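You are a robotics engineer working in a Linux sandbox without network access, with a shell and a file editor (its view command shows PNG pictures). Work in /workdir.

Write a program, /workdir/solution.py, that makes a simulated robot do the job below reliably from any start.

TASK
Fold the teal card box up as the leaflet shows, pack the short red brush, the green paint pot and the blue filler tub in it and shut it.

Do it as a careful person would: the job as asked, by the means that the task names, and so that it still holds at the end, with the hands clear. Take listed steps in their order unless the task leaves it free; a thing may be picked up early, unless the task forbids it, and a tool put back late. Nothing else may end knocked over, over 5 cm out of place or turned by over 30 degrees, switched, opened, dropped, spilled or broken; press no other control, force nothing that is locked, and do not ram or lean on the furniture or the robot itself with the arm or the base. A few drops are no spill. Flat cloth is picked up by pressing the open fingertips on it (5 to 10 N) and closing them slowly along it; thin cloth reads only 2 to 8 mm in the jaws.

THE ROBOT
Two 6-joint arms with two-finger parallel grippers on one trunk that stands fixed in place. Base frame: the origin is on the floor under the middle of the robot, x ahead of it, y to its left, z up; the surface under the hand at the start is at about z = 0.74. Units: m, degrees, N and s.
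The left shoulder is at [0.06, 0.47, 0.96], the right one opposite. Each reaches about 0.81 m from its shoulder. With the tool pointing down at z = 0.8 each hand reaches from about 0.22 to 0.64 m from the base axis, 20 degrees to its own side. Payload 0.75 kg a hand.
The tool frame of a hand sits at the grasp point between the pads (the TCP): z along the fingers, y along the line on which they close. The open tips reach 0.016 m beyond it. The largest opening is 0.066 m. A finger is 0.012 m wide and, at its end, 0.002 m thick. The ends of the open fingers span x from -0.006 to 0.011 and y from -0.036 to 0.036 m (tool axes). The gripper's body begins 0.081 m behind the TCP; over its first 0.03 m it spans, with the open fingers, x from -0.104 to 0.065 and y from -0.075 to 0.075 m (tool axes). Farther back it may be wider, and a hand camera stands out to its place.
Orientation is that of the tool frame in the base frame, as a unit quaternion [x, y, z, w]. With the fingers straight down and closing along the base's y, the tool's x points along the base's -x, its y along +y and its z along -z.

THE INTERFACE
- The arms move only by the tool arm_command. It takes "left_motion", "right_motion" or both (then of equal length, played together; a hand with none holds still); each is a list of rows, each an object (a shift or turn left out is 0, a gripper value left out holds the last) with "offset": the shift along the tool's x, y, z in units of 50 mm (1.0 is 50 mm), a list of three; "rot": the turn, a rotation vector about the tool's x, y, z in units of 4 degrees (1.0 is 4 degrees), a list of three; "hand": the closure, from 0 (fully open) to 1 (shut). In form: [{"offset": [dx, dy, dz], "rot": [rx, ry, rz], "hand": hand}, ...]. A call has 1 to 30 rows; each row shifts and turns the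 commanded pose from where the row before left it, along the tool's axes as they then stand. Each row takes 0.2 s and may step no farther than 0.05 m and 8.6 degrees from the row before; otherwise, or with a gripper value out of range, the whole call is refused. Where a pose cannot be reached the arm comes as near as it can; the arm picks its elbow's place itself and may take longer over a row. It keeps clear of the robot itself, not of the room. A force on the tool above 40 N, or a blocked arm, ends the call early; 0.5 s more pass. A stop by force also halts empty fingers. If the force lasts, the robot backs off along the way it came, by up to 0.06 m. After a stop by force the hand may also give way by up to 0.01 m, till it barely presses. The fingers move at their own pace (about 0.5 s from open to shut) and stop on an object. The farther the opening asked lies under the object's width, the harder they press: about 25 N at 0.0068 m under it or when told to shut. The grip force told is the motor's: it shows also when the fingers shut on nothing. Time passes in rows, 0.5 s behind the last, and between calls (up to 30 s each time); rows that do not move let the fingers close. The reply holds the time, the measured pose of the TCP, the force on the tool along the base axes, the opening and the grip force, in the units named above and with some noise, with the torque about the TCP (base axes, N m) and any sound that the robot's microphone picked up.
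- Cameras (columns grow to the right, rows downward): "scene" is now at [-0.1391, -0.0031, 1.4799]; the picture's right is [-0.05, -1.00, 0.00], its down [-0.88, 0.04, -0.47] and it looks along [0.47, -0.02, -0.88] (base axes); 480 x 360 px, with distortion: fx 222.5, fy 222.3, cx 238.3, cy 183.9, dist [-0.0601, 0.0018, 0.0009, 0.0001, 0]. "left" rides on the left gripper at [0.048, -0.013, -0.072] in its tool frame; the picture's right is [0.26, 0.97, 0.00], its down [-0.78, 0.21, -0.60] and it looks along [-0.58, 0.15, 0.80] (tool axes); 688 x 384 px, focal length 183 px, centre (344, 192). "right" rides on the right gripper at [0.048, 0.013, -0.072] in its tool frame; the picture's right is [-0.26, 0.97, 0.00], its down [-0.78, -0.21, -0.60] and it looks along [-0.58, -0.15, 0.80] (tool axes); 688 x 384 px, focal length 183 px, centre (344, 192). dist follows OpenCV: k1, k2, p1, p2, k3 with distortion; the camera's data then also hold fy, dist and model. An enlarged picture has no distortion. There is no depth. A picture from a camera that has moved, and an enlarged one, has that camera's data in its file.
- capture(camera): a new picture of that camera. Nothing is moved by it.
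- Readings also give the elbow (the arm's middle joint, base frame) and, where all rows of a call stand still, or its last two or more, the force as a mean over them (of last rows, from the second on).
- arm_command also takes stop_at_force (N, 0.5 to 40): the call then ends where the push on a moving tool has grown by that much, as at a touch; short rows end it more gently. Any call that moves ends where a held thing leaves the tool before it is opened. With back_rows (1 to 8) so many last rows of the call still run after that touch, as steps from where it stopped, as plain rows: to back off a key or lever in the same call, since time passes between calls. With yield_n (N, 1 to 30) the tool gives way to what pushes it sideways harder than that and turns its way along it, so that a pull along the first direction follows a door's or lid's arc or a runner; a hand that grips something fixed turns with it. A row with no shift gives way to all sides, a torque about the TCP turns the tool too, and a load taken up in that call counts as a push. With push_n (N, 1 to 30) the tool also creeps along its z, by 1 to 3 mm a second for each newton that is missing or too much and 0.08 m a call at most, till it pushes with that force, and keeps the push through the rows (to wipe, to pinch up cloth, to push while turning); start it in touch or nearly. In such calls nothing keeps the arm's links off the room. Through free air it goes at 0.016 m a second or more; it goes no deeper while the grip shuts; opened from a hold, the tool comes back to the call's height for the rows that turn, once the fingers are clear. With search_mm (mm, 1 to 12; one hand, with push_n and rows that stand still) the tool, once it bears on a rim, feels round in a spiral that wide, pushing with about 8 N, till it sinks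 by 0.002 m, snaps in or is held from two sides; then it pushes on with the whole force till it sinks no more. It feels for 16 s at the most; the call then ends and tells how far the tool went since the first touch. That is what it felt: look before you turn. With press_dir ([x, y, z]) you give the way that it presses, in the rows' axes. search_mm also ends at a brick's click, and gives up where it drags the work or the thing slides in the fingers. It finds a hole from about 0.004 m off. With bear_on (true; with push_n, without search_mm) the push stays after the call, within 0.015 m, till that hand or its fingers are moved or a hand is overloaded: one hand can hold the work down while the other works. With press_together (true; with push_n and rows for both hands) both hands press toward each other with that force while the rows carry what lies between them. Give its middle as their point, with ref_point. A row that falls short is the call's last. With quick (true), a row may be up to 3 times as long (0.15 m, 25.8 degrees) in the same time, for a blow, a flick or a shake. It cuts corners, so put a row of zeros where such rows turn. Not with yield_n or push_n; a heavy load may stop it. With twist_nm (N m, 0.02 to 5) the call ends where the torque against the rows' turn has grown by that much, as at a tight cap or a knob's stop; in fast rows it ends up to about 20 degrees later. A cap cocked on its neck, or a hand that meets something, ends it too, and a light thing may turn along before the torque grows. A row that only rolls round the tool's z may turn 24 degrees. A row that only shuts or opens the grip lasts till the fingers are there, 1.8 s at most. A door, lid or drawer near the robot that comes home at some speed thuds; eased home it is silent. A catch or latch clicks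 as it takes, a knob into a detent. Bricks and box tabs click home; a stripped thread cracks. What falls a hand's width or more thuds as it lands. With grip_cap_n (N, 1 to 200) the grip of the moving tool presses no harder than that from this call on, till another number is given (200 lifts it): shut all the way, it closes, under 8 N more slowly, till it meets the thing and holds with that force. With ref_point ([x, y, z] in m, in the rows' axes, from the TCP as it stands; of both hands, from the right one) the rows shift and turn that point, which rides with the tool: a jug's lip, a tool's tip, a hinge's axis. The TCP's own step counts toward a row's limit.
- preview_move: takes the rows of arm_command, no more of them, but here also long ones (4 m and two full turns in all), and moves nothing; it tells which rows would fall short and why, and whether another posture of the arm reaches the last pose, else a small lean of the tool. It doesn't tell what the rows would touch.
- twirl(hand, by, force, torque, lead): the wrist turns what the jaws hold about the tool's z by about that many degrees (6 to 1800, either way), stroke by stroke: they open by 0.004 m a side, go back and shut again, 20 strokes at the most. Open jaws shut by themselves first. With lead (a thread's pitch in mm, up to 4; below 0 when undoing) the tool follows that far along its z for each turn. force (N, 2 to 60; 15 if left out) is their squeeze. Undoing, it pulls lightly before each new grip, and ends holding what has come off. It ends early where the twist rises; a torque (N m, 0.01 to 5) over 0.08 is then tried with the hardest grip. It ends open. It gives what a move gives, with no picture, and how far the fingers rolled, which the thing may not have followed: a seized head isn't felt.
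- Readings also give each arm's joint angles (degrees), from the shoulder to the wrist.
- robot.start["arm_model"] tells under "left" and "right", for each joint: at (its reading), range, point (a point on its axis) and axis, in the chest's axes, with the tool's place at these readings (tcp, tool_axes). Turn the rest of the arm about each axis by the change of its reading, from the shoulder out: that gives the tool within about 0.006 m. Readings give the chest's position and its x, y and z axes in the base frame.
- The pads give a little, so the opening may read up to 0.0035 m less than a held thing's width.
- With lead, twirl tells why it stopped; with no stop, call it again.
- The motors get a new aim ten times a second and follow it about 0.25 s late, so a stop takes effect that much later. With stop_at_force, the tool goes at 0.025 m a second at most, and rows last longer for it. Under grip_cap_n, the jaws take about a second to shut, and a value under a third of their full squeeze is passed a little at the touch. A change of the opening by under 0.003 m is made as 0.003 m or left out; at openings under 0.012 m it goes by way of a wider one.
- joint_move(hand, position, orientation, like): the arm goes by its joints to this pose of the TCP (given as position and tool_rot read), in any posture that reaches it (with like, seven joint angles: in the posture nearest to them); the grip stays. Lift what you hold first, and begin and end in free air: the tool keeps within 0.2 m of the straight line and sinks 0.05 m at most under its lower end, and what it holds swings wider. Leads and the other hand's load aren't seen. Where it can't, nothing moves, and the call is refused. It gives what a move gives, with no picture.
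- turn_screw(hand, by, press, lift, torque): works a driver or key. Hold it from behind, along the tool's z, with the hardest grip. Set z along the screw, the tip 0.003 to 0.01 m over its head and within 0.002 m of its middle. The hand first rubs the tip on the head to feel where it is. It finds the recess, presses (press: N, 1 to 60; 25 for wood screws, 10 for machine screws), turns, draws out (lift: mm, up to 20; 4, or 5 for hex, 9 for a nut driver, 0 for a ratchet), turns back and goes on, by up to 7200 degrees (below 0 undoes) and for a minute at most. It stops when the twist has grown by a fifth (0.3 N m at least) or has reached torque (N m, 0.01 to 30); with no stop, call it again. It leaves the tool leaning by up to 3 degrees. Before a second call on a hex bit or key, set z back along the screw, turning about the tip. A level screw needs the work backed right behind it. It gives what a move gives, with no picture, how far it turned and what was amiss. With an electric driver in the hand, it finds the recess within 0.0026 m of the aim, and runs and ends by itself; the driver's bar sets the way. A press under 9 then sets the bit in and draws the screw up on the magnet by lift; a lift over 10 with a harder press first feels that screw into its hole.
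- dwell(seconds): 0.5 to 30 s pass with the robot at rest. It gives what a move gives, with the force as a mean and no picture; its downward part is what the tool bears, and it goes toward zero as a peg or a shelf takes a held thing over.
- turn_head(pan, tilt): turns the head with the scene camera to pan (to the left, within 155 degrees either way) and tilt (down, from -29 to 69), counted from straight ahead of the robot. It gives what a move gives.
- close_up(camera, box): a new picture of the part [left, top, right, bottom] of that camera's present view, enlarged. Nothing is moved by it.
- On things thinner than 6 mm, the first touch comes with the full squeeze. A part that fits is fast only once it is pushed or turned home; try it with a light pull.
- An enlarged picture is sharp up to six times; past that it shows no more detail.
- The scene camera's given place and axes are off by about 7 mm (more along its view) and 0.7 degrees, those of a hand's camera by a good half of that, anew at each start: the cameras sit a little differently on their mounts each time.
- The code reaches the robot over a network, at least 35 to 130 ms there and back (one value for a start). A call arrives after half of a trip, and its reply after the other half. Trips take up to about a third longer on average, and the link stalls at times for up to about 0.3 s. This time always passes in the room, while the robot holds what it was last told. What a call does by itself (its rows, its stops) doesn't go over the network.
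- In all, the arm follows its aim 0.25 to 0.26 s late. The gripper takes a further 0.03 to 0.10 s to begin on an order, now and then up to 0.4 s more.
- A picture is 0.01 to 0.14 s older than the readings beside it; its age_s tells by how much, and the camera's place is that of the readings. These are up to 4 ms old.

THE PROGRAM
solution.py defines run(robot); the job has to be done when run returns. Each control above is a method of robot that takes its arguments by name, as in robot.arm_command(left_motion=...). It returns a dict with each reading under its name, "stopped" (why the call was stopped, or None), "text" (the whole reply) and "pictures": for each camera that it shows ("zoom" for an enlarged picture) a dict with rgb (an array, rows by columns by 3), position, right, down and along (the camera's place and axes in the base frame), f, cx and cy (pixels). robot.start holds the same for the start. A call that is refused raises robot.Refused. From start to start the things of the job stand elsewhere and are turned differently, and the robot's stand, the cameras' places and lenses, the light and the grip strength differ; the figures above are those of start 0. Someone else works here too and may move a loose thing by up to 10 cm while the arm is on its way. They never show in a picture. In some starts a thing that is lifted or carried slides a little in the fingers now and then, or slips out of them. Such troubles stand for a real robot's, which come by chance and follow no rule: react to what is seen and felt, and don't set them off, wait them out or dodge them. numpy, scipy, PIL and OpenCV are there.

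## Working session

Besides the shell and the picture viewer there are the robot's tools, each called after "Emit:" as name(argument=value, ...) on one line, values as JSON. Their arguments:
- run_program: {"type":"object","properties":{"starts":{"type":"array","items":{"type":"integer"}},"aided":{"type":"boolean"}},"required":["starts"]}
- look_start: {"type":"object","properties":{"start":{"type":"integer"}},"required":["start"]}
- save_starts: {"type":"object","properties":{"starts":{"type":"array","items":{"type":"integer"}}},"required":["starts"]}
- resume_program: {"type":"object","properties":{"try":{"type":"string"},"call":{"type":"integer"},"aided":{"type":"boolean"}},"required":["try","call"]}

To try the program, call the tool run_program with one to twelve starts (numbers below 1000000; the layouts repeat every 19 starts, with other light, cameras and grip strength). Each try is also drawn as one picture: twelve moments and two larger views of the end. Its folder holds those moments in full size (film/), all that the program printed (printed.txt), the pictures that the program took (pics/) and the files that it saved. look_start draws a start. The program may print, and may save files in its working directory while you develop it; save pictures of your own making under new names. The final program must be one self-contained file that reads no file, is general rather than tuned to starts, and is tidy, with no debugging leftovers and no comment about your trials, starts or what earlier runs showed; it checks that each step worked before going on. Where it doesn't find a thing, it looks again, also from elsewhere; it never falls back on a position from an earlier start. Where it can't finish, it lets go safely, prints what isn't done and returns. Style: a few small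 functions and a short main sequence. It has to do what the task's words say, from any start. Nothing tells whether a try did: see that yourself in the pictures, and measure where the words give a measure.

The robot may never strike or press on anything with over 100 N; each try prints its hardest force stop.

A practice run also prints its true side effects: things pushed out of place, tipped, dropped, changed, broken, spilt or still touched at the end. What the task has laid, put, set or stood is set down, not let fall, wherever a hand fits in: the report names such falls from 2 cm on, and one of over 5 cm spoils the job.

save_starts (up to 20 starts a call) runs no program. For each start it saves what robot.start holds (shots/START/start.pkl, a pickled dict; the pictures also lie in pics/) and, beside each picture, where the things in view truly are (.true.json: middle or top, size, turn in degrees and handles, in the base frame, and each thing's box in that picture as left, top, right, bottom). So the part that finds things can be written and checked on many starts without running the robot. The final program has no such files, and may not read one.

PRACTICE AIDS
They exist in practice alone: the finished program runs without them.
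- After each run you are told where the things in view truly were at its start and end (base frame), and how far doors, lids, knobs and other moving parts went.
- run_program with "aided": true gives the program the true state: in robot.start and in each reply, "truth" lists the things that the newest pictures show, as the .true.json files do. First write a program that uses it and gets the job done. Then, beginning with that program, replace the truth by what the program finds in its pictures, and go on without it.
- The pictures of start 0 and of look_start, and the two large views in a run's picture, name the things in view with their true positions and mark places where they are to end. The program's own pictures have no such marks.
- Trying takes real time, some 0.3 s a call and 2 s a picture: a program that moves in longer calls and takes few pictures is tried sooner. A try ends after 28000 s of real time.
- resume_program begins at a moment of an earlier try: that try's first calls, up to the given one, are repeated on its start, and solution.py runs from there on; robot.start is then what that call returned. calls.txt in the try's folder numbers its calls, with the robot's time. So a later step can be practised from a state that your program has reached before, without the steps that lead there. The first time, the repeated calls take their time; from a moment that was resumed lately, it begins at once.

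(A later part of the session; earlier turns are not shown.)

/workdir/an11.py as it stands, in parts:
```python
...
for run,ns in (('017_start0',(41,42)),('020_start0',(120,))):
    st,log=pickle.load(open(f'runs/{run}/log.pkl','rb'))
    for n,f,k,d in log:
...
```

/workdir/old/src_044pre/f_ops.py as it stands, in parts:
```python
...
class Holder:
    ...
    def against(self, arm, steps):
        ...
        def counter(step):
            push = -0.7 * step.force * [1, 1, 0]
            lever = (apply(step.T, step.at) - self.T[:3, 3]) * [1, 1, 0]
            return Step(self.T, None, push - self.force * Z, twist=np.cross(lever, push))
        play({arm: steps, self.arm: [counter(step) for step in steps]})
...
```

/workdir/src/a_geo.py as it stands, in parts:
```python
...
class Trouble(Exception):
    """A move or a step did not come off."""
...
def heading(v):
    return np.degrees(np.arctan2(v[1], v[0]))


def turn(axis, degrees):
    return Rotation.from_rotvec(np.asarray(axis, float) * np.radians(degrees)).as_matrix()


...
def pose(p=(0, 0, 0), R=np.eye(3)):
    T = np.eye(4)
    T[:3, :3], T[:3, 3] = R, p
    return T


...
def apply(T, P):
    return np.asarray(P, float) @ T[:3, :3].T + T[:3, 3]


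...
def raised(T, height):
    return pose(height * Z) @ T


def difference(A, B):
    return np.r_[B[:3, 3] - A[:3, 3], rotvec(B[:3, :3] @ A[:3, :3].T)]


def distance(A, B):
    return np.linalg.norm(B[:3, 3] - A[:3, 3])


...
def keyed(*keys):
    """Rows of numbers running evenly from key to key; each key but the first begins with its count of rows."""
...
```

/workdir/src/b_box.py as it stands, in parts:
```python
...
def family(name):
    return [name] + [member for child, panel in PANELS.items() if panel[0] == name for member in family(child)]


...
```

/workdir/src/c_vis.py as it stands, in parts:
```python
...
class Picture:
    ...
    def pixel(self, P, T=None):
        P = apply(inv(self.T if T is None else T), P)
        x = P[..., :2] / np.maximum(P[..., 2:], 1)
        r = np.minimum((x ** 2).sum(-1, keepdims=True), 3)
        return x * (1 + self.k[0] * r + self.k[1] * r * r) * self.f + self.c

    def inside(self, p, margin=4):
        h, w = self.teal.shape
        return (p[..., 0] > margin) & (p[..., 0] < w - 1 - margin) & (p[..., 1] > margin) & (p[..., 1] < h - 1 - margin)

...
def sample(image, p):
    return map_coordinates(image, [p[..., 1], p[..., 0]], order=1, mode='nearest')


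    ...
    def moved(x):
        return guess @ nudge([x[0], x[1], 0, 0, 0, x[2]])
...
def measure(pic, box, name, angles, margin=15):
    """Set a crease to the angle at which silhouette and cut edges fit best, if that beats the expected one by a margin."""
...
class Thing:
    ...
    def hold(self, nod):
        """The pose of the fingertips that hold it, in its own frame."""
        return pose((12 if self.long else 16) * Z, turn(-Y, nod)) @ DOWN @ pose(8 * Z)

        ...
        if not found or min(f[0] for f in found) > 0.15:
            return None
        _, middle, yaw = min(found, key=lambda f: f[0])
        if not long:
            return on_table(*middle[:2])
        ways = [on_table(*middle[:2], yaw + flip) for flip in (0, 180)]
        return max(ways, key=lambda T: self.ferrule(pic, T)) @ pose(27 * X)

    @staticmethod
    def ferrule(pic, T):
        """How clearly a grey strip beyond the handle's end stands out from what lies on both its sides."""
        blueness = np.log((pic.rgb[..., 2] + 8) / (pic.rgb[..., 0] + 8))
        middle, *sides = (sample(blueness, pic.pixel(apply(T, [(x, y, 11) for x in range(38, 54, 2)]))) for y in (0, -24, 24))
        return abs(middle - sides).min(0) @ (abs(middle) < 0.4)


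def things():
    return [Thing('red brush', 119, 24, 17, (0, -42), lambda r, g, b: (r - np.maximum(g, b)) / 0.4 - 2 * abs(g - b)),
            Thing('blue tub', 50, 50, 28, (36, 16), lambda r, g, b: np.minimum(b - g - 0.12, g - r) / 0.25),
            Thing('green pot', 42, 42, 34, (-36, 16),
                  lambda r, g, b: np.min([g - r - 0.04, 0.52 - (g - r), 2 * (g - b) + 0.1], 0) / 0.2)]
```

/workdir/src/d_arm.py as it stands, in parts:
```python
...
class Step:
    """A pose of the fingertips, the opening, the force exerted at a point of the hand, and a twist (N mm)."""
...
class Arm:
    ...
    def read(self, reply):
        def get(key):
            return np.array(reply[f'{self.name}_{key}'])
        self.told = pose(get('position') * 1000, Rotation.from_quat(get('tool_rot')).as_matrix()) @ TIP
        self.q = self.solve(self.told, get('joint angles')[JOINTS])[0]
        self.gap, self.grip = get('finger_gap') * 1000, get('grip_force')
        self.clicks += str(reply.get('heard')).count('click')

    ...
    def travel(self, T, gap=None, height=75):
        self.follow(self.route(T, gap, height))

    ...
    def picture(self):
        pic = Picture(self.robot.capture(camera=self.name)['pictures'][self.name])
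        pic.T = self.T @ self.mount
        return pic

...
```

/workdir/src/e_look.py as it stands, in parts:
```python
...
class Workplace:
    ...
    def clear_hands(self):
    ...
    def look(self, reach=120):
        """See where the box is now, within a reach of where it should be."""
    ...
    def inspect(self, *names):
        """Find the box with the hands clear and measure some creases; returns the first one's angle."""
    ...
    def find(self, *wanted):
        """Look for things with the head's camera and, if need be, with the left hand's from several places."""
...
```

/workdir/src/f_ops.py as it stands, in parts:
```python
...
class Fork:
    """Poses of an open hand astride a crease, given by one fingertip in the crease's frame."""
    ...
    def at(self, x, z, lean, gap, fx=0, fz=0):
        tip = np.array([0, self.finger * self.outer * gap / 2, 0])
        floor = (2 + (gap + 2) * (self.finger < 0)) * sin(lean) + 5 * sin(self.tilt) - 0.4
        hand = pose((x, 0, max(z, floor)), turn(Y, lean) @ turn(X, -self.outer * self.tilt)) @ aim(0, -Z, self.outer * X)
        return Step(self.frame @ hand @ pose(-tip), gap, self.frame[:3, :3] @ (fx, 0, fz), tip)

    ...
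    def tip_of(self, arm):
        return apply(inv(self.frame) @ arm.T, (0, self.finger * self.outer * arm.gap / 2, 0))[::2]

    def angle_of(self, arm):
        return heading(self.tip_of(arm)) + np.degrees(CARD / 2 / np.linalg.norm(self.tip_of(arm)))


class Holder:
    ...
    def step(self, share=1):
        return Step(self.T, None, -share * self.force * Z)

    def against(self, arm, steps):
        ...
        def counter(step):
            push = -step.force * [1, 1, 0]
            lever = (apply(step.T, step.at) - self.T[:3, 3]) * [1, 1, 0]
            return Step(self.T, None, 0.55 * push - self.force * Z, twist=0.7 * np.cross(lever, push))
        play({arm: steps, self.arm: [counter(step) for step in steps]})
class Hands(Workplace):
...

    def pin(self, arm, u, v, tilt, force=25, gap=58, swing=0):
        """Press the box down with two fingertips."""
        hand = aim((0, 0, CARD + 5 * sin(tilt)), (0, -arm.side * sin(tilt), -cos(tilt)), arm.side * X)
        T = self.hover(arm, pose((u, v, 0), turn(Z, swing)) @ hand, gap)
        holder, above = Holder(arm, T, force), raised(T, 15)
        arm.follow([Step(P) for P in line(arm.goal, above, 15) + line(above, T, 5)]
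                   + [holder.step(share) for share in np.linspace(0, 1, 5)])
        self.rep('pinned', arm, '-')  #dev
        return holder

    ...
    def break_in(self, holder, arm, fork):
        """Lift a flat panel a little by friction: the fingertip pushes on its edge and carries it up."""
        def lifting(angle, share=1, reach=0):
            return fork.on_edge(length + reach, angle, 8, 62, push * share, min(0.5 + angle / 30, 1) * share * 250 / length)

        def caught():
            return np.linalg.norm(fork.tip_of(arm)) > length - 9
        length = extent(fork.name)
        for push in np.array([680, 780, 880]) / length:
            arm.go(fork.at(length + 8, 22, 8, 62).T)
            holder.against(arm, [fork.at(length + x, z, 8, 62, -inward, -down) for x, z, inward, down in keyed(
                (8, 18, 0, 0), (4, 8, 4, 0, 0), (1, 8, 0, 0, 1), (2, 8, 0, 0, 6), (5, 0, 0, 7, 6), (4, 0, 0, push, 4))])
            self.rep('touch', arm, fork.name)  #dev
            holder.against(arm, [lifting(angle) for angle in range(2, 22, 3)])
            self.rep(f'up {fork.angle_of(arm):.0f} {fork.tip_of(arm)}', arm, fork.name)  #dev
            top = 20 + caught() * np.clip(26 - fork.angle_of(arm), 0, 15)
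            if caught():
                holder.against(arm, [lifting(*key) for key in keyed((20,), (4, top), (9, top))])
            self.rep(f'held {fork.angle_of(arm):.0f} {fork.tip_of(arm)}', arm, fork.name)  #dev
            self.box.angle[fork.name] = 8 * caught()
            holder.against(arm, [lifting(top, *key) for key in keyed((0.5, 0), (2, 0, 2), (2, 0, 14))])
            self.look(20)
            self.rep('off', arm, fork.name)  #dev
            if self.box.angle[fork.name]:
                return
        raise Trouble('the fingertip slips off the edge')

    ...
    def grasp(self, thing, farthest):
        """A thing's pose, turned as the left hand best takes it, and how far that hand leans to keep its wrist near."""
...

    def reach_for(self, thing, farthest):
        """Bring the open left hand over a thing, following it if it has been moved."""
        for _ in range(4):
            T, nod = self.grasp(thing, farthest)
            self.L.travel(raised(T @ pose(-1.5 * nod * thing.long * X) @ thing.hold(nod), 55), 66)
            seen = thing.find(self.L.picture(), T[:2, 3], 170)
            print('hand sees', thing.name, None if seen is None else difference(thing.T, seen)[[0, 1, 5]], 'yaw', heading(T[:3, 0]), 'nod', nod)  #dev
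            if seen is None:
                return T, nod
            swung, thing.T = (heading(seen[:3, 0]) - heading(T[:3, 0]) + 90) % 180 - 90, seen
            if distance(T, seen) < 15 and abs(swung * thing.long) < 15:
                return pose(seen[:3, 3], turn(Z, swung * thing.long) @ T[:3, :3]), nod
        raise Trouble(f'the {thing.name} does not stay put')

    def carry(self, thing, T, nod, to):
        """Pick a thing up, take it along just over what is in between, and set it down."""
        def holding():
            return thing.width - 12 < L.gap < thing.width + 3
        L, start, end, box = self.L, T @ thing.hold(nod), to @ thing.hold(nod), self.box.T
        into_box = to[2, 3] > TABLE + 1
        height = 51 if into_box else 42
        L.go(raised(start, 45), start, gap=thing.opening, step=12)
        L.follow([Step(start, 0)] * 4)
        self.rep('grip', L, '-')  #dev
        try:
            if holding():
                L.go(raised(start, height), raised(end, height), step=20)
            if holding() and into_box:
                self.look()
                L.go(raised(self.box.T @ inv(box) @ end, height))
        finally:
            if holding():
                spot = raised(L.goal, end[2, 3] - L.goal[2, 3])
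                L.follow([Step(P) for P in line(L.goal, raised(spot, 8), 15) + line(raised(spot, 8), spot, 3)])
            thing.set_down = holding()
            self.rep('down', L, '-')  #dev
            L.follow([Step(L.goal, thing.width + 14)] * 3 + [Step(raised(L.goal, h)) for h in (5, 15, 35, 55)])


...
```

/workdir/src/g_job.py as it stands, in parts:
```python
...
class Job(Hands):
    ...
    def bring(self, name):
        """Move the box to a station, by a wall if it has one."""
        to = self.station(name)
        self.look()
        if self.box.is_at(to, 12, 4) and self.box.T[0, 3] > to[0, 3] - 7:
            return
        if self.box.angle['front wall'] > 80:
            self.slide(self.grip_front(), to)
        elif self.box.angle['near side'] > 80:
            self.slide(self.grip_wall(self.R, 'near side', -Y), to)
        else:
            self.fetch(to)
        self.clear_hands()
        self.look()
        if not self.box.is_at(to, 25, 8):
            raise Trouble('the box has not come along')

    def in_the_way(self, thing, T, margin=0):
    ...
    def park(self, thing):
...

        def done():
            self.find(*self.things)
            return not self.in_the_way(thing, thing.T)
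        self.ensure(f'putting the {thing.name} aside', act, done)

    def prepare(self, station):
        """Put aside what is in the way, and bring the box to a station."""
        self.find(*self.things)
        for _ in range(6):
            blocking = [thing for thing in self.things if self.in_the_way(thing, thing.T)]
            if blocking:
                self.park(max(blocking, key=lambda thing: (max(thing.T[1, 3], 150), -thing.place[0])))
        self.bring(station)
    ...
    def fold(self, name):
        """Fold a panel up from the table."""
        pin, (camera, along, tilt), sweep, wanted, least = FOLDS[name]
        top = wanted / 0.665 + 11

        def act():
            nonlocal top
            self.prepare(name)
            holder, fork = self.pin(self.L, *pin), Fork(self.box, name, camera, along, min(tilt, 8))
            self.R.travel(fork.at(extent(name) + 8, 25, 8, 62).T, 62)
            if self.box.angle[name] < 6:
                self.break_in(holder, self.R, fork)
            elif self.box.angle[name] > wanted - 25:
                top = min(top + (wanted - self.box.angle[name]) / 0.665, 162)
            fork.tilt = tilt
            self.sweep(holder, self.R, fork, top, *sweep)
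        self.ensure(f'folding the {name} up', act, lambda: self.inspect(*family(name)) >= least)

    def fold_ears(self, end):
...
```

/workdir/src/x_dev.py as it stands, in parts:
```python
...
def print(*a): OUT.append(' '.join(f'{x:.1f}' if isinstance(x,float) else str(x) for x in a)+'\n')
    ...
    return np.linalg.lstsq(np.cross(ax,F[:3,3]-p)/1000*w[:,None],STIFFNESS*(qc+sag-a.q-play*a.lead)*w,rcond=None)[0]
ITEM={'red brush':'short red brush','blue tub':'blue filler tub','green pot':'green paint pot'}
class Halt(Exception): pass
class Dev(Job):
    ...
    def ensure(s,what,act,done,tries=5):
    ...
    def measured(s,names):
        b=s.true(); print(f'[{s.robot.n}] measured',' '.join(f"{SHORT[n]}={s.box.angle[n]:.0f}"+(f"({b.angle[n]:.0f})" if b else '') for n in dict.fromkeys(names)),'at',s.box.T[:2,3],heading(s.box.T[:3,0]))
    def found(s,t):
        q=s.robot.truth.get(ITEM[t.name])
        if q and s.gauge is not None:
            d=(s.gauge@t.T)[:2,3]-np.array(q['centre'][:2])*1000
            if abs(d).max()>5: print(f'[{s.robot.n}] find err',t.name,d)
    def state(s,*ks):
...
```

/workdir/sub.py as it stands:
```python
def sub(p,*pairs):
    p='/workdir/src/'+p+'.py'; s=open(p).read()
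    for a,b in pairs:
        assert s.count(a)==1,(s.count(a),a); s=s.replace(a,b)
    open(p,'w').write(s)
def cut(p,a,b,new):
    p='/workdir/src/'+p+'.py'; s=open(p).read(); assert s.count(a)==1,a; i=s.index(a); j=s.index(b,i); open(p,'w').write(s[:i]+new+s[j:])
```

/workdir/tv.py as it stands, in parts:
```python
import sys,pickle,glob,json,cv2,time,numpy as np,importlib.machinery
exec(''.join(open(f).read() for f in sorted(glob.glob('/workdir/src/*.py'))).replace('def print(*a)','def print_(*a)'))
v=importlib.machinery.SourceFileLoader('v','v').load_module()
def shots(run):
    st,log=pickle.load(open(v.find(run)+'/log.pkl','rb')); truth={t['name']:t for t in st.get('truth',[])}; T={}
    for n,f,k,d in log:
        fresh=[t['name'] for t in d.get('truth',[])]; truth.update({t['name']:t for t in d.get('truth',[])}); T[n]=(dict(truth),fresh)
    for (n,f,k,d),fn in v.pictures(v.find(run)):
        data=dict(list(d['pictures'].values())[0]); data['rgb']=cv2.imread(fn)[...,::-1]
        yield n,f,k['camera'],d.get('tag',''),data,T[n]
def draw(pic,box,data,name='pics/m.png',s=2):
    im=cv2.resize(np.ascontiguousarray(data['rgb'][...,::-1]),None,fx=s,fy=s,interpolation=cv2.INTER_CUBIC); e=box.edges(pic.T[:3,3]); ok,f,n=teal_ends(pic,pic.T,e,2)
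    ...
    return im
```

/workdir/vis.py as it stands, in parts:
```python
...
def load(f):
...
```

```bash
cd /workdir && ./v 058_start9 2 1.4 44 53 && cp pics/m.png pics/a.png && ./v 058_start3 2 1 2:l && cp pics/m.png pics/b.png && python3 -c "
import cv2,numpy as np
a,b=cv2.imread('pics/a.png'),cv2.imread('pics/b.png')[:384]; w=max(a.shape[1],b.shape[1])
cv2.imwrite('pics/m.png',np.vstack([np.pad(i,((0,0),(0,w-i.shape[1]),(0,0))) for i in (a,b)]))"
```

```text
runs/058_start9 2
runs/058_start3 8
```

View /workdir/pics/m.png

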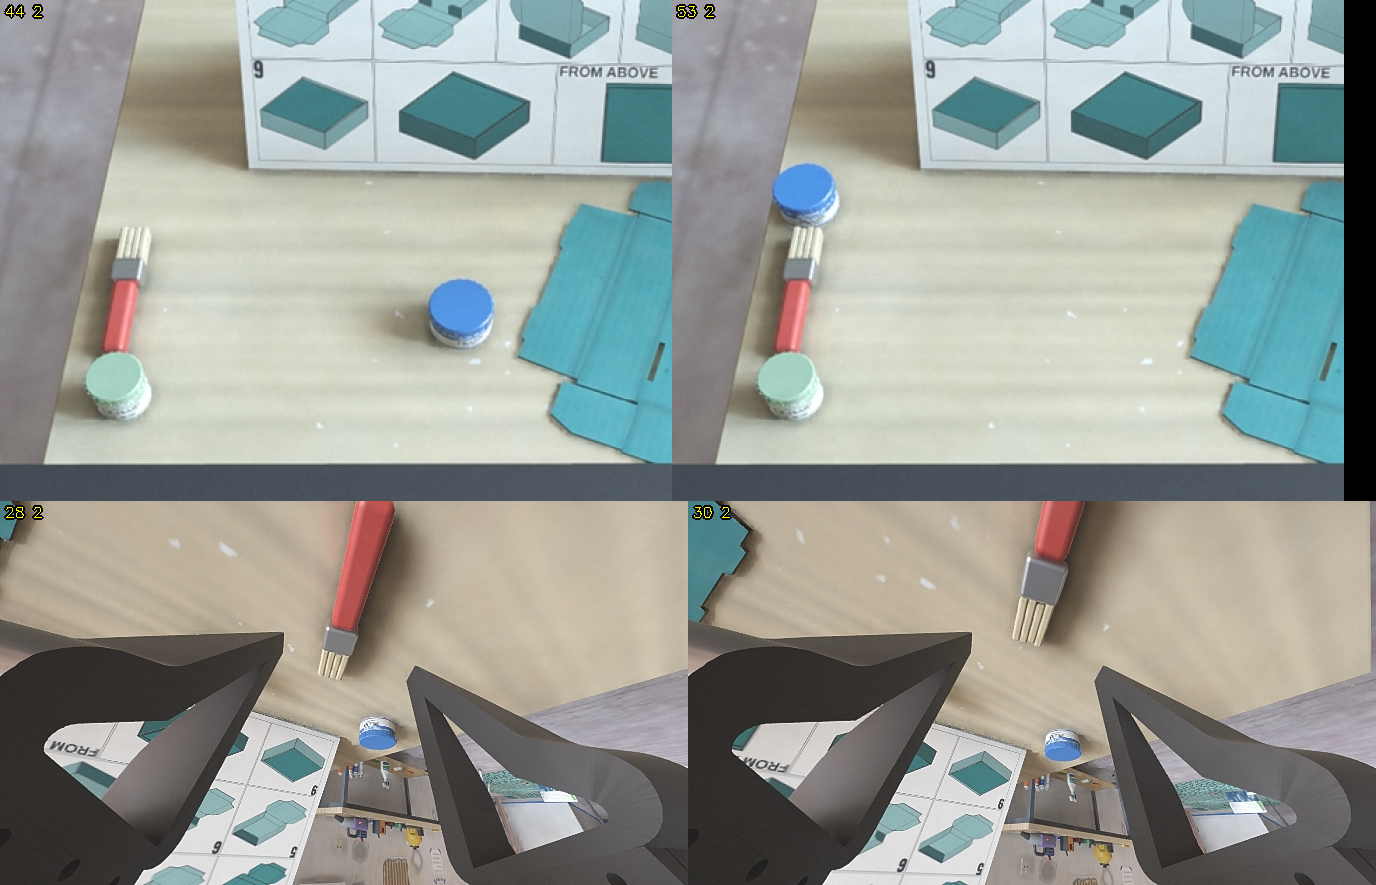

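```bash
cd /workdir && grep -h "hand sees\|\. grip \|\. down " runs/058_start3/out.txt | cut -c1-170; for s in 17 3 1; do echo "## $s"; grep -h "\. up \|\. held\|\. off\|\. under.*S=\|\. under.*W=" runs/058_start$s/out.txt | sed -E 's/box \[[^]]*\] \[[^]]*\] ?//; s/\| gap [0-9.]+//' | cut -c1-100; done; python3 - <<'E'
import pickle,numpy as np
st,log=pickle.load(open('runs/058_start3/log.pkl','rb'))
for n,f,k,d in log:
    if 25<=n<=37:
        print(n,f,d.get('left_position'),[(t['centre'],t['yaw']) for t in d.get('truth',[]) if 'brush' in t['name']])
E
```

```text
hand sees red brush [-20.2 -12.2  -0.5] yaw 22.3 nod 16.0
hand sees red brush None yaw 21.8 nod 11.9
[32] . grip box [ 481.8 -206.    -0.4] [ -0.    0.  -27.7]  | gap 21.7 err [-0.4  1.7 -1.1] F [-1. -0.  2.]
[34] . down box [ 481.7 -206.2   -0.4] [ -0.    0.  -27.7]  | gap 21.7 err [-2.1  1.   1.1] F [ 3.  0. -2.]
hand sees green pot [-9.8 -1.   0. ] yaw 0.0 nod 20.0
[41] . grip box [ 481.7 -206.    -0.3] [ -0.1   0.  -27.7]  | gap 40.3 err [ 0.4 -0.1  0.3] F [-3.  0.  2.]
[43] . down box [ 481.7 -206.1   -0.4] [ -0.    0.  -27.7]  | gap 40.3 err [4.3 1.6 5.4] F [ 16.   1. -26.]
## 17
[91] . up 17 [43.6 11.6] fS=14  err [-0.5 -0.8 -2.1] F [-20.  -6.   2.]
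[92] . held 28 [40.7 19.7] fS=25  err [-0.5 -0.7 -0.5] F [-17.  -2.  -9.]
[94] . off fS=8  err [-0.6 -2.1 -0.4] F [-1. -0.  4.]
[96] . under fS=8  err [1.5 0.1 0.5] F [-12.  -3.  -2.]
[129] . up 13 [44.4  8.7] nS=12  err [-0.3 -1.1 -4.7] F [14. -1. -5.]
[130] . held 28 [40.3 20. ] nS=27  err [-0.8 -1.6 -2.7] F [ 15.   2. -15.]
[132] . off nS=9  err [ 0.8  0.3 -0.9] F [-0.  0. -2.]
[134] . under nS=8  err [-2.  -0.6 -0. ] F [ 8. -1. -4.]
[257] . up 17 [35.6  9.7] fW=14  err [-0.9 -2.  -0.9] F [-21.  -2.  -3.]
[258] . held 27 [33.3 15.6] fW=24  err [-0.9 -2.  -0.1] F [-21.  -1.  -8.]
[260] . off fW=7  err [-0.4 -0.4  0.4] F [ 1.  1. -2.]
[262] . under fW=9  err [ 2.6 -1.3  1.6] F [-12.  -1.  -3.]
[281] . under fW=62  err [-6.5  2.   0.6] F [-4.  2. -9.]
[297] . under fW=64  err [-6.9  0.9  0.9] F [-4.  2. -8.]
## 3
[101] . up 17 [42.5 11.9] fS=14  err [-2.1  1.2 -1.6] F [-19.  -5.  -0.]
[102] . held 27 [40.  19.1] fS=24  err [-1.8  1.1 -0.6] F [-18.  -3.  -7.]
[104] . off fS=7  err [-1.6 -1.4 -0.4] F [-1. -2.  5.]
[106] . under fS=7  err [1.3 0.4 1.1] F [-14.  -5.  -0.]
[127] . up 13 [41.1  7.9] nS=18  err [ 3.2 -6.8 -5.6] F [ 15.   6. -12.]
[128] . held 31 [35.5 19.8] nS=34  err [ 4.3 -6.8 -2.9] F [ 13.   3. -12.]
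[130] . off nS=14  err [-0.4 -0.8 -0.7] F [ 1.  1. -1.]
[132] . under nS=14  err [ 1.3 -4.8 -1.6] F [ 7.  0. -2.]
[253] . up 16 [34.6  8.6] fW=12  err [-2.2  1.7 -2.2] F [-24.  -5.   3.]
[254] . held 25 [30.8 12.6] fW=18  err [-3.6  0.2 -3.8] F [-25.  -6.   2.]
[256] . off fW=4  err [-1.6 -0.7 -1.5] F [-0. -0.  2.]
[258] . under fW=4  err [ 2.3 -0.4  0.6] F [-16.  -5.   4.]
[277] . under fW=62  err [-4.8  1.8  1. ] F [-11.  -3.  -1.]
[295] . under fW=63  err [-3.3  2.1  1. ] F [-7.  1. -8.]
## 1
[107] . up 19 [42.4 13. ] fS=15  err [-2.5 -0.  -0.3] F [-17.  -3.  -3.]
[108] . held 27 [40.2 19. ] fS=24  err [-2.5 -0.2  0.4] F [-17.  -3.  -5.]
[110] . off fS=7  err [ 0.5 -1.9  1.1] F [-1. -1.  4.]
[112] . under fS=8  err [ 0.2 -0.   2.1] F [-11.  -2.  -2.]
[143] . up 17 [41.6 11.3] nS=14  err [ 3.2 -2.2 -1.9] F [13. -1. -6.]
[144] . held 27 [38.  17.8] nS=23  err [ 3.8 -3.7 -2. ] F [ 15.   5. -15.]
[146] . off nS=6  err [ 0.9 -1.2 -0.1] F [-2. -2.  2.]
[148] . under nS=6  err [-0.5 -2.6  0.3] F [10.  4. -8.]
[273] . up 20 [33.7 10.6] fW=15  err [-3.2  0.6 -0.1] F [-22.  -3.   1.]
[274] . held 24 [30.6 12.1] fW=18  err [-4.8 -1.  -2.1] F [-20.  -2.  -3.]
[276] . off fW=3  err [-0.  -2.   0.3] F [-1. -0.  3.]
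[278] . under fW=3  err [ 2.1 -1.   1. ] F [-15.  -5.   5.]
[297] . under fW=61  err [-6.8  1.9  1.2] F [-7. -0. -4.]
[313] . under fW=64  err [-6.5  0.8  1.1] F [-8. -1. -3.]
25 dwell [0.2991, 0.4236, 0.9401] [([0.455, 0.165, 0.748], 23.0)]
26 close_up None [([0.455, 0.165, 0.748], 23.0)]
27 arm_command [0.4304, 0.1618, 0.8128] [([0.452, 0.163, 0.749], 23.0)]
28 capture None [([0.425, 0.15, 0.748], 24.0)]
29 arm_command [0.4191, 0.1529, 0.8142] [([0.39, 0.133, 0.748], 23.0)]
30 capture None [([0.39, 0.133, 0.748], 23.0)]
31 arm_command [0.4372, 0.1608, 0.7582] [([0.39, 0.133, 0.748], 23.0)]
32 arm_command [0.4376, 0.1599, 0.7577] [([0.388, 0.134, 0.749], 25.0)]
33 arm_command [0.401, 0.2686, 0.7994] [([0.346, 0.264, 0.79], 3.0)]
34 arm_command [0.4001, 0.2703, 0.7581] [([0.344, 0.265, 0.749], 3.0)]
35 arm_command [0.4003, 0.2684, 0.8123] [([0.344, 0.265, 0.748], 3.0)]
36 arm_command [0.2993, 0.4233, 0.9389] [([0.344, 0.265, 0.748], 3.0)]
37 close_up None [([0.344, 0.265, 0.748], 3.0)]
```

```bash
cd /workdir && python3 - <<'E'
from sub import *
cut('c_vis',"    @staticmethod\n    def ferrule(","\n\ndef things():",'''    @staticmethod
    def ferrule(pic, T):
        """How clearly a grey strip beyond the handle's end stands out from its surroundings, and is no other thing."""
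        def strip(image, y):
            return sample(image, pic.pixel(apply(T, [(x, y, 11) for x in range(38, 84, 2)])))
        red, green, blue = np.moveaxis(np.log(pic.rgb + 8), -1, 0)
        contrast = np.minimum(*(abs(strip(blue - red, 0) - strip(blue - red, y)) for y in (-24, 24)))
        coloured = strip(green - red, 0) > 0.15
        return contrast[:8] @ ~coloured[:8] - 0.1 * coloured.sum()
''')
sub('f_ops',("""            push = -step.force * [1, 1, 0]
""","""            push = -0.7 * step.force * [1, 1, 0]
"""),("Step(self.T, None, 0.55 * push - self.force * Z, twist=0.7 * np.cross(lever, push))","Step(self.T, None, push - self.force * Z, twist=np.cross(lever, push))"),
("for push in np.array([680, 780, 880]) / length:","for push in 16, 18, 20, 22:"),
("top = 20 + caught() * np.clip(26 - fork.angle_of(arm), 0, 15)","top = 20 + caught() * np.clip(23 - np.degrees((fork.tip_of(arm)[1] - 0.7) / length), 0, 12)"),
("keyed((20,), (4, top), (9, top))","keyed((20,), (4, top), (13, top))"),
("tilt, force=25,","tilt, force=23,"))
cut('f_ops',"    def reach_for(self, thing, farthest):","    def carry(",'''    def reach_for(self, thing, farthest):
        """Bring the open left hand over a thing, following it if it has been moved."""
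        confirmed = False
        for _ in range(6):
            T, nod = self.grasp(thing, farthest)
            self.L.travel(raised(T @ pose(-1.5 * nod * thing.long * X) @ thing.hold(nod), 55), 66)
            seen = thing.find(self.L.picture(), T[:2, 3], 170)
            print('hand sees', thing.name, None if seen is None else difference(thing.T, seen)[[0, 1, 5]], 'yaw', heading(T[:3, 0]), 'nod', nod)  #dev
            if seen is not None:
                swung, thing.T = (heading(seen[:3, 0]) - heading(T[:3, 0]) + 90) % 180 - 90, seen
                if distance(T, seen) < 15 and abs(swung * thing.long) < 15:
                    return pose(seen[:3, 3], turn(Z, swung * thing.long) @ T[:3, :3]), nod
            elif confirmed:
                return T, nod
            else:
                self.clear_hands()
                self.find(thing)
                confirmed = distance(T, thing.T) < 8
        raise Trouble(f'the {thing.name} does not stay put')

''')
sub('e_look',("""            self.clear_hands()
            if done():
                return
        raise Trouble(what)
""","""            with suppress(Trouble, self.robot.Refused):
                self.clear_hands()
                if done():
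                    return
        raise Trouble(what)
"""))
sub('g_job',("""        self.ensure(f'folding the {name} up', act, lambda: self.inspect(*family(name)) >= least)
""","""
        def done():
            if 'wing' not in name:
                return self.inspect(*family(name)) >= least
            self.look()
            self.R.travel(Fork(self.box, name, camera, 0, 10).at(45, 70, 0, 66).T, 66)
            measure(self.R.picture(), self.box, name, range(0, 91, 3), 0)
            self.measured([name])  #dev
            self.clear_hands()
            return self.box.angle[name] >= least
        self.ensure(f'folding the {name} up', act, done)
"""))
sub('x_dev',("if abs(d).max()>5: print(f'[{s.robot.n}] find err'","if abs(d).max()>9: print(f'[{s.robot.n}] find err'"))
E
cat > t2.py <<'E'
exec(open('tv.py').read())
import os
b=things()[0]; res=[]
def test(tag,pic,q):
    c=np.array(q['centre'][:2])*1000; T=b.find(pic,c,120)
    if T is None: return
    H=T@pose(-27*X); F=H@pose(R=turn(Z,180)); s=b.ferrule(pic,H)-b.ferrule(pic,F)
    res.append((s*(1 if np.linalg.norm(T[:2,3]-c)<25 else -1),tag))
for run in sorted(glob.glob('runs/04[5-9]*')+glob.glob('runs/05[0578]*')):
    run=run[5:]
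    if not os.path.exists(f'runs/{run}/log.pkl'): continue
    last=None
    for n,f,cam,tag,data,(truth,fresh) in shots(run):
        q=truth.get('short red brush')
        if q and 'short red brush' in fresh and cam!='right':
            pic=Picture(data); p=pic.pixel(np.array(q['centre'])*1000)
            key=(cam,tuple(np.round(p/15)),[tuple(truth[k]['centre']) for k in ITEM.values() if k in truth])
            if pic.inside(p,30) and key!=last: test(f'{run}:{n}{cam[0]}',pic,q); last=key
res.sort(); print(len(res),[(round(float(a),2),t) for a,t in res[:14]], np.median([r[0] for r in res]))
E
python3 t2.py 2>&1 | tail -5
```

```text
215 [(-2.43, '055_start6:417s'), (-1.39, '058_start3:28l'), (-1.35, '046_start6:51l'), (-1.27, '046_start6:143l'), (-1.25, '046_start6:163l'), (-1.25, '046_start6:265l'), (-1.05, '046_start6:88l'), (-1.03, '046_start6:132l'), (-0.97, '046_start6:190l'), (-0.97, '046_start6:39l'), (-0.95, '046_start6:112l'), (-0.89, '046_start6:224l'), (-0.88, '046_start6:169l'), (-0.88, '046_start6:43l')] 1.2973938807845116
```

```bash
cd /workdir && ls src old runs | head -120 && wc -l src/*.py && cat mk sm
```

```text
old:
dev.py
lib.py
mk
src_043
src_044pre
src_057

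runs:
002_start0
003_start14
004_start10
004_start11
005_start0
006_start0
007_start0
008_start1
008_start15
008_start9
009_start0
010_start17
011_start0
012_start0
013_start0
014_start0
015_start0
016_start5
017_start0
018_start0
019_start0
020_start0
021_start0
022_start0
023_start0
024_start0
025_start0
026_start0
027_start0
028_start0
029_start0
030_start0
031_start0
032_start0
033_start0
034_start0
035_start0
036_start0
037_start0
038_start0
039_start0
040_start0
041_start0
042_start0
043_start0
046_start0
046_start2
046_start6
047_start0
047_start6
048_start6
049_start6
050_start0
050_start6
051_start0
052_start0
053_start0
054_start6
055_start6
056_start6
057_start6
058_start1
058_start17
058_start3
058_start9

src:
a_geo.py
b_box.py
c_vis.py
d_arm.py
e_look.py
f_ops.py
g_job.py
x_dev.py
  112 src/a_geo.py
  114 src/b_box.py
  229 src/c_vis.py
  238 src/d_arm.py
  117 src/e_look.py
  385 src/f_ops.py
  220 src/g_job.py
  106 src/x_dev.py
 1521 total
#!/usr/bin/env python3
# mk STOP [runprefix stage]  |  mk final
import sys,glob,base64,zlib,pickle,py_compile,re
files=sorted(glob.glob('/workdir/src/*.py'))
if sys.argv[1]=='final':
    s=''.join(l for f in files if 'x_dev' not in f for l in open(f) if not l.rstrip().endswith('#dev')); s=re.sub(r'\n{4,}','\n\n\n',s)
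else:
    s=''.join(open(f).read() for f in files); r=None
    if len(sys.argv)>2:
        f=sorted(glob.glob(f'/workdir/runs/{sys.argv[2]}*/ck_{sys.argv[3]}.pkl'))[-1]; b=open(f,'rb').read(); r=base64.b64encode(zlib.compress(b)).decode(); print(f.split('/')[-2],'call',pickle.loads(b)['n'])
    s+=f'\nSTOP={int(sys.argv[1])}\nRESUME={r!r}\n'
open('/workdir/solution.py','w').write(s); py_compile.compile('/workdir/solution.py',doraise=True)
#!/bin/bash
# sm RUN : short summary of every start of a run
for d in runs/${1}_*; do echo "#### $d"; grep -v "^TEXT\|view\|error\|mount\|\] \. \|^hand sees.*\[.*\] yaw\|^span\|^correction" $d/out.txt | cut -c1-150 | awk '/^== /{printf "\n%s(%s) ",$2,$NF; next} /measured/{sub(/ at .*/,""); sub(/.*measured /,""); printf "%s; ",$0; next} {printf "\n    %s\n",$0}' | grep -v '^$' | tr '\n' ' ' | sed -E 's/ {4,}/\n    /g'; echo; done
```

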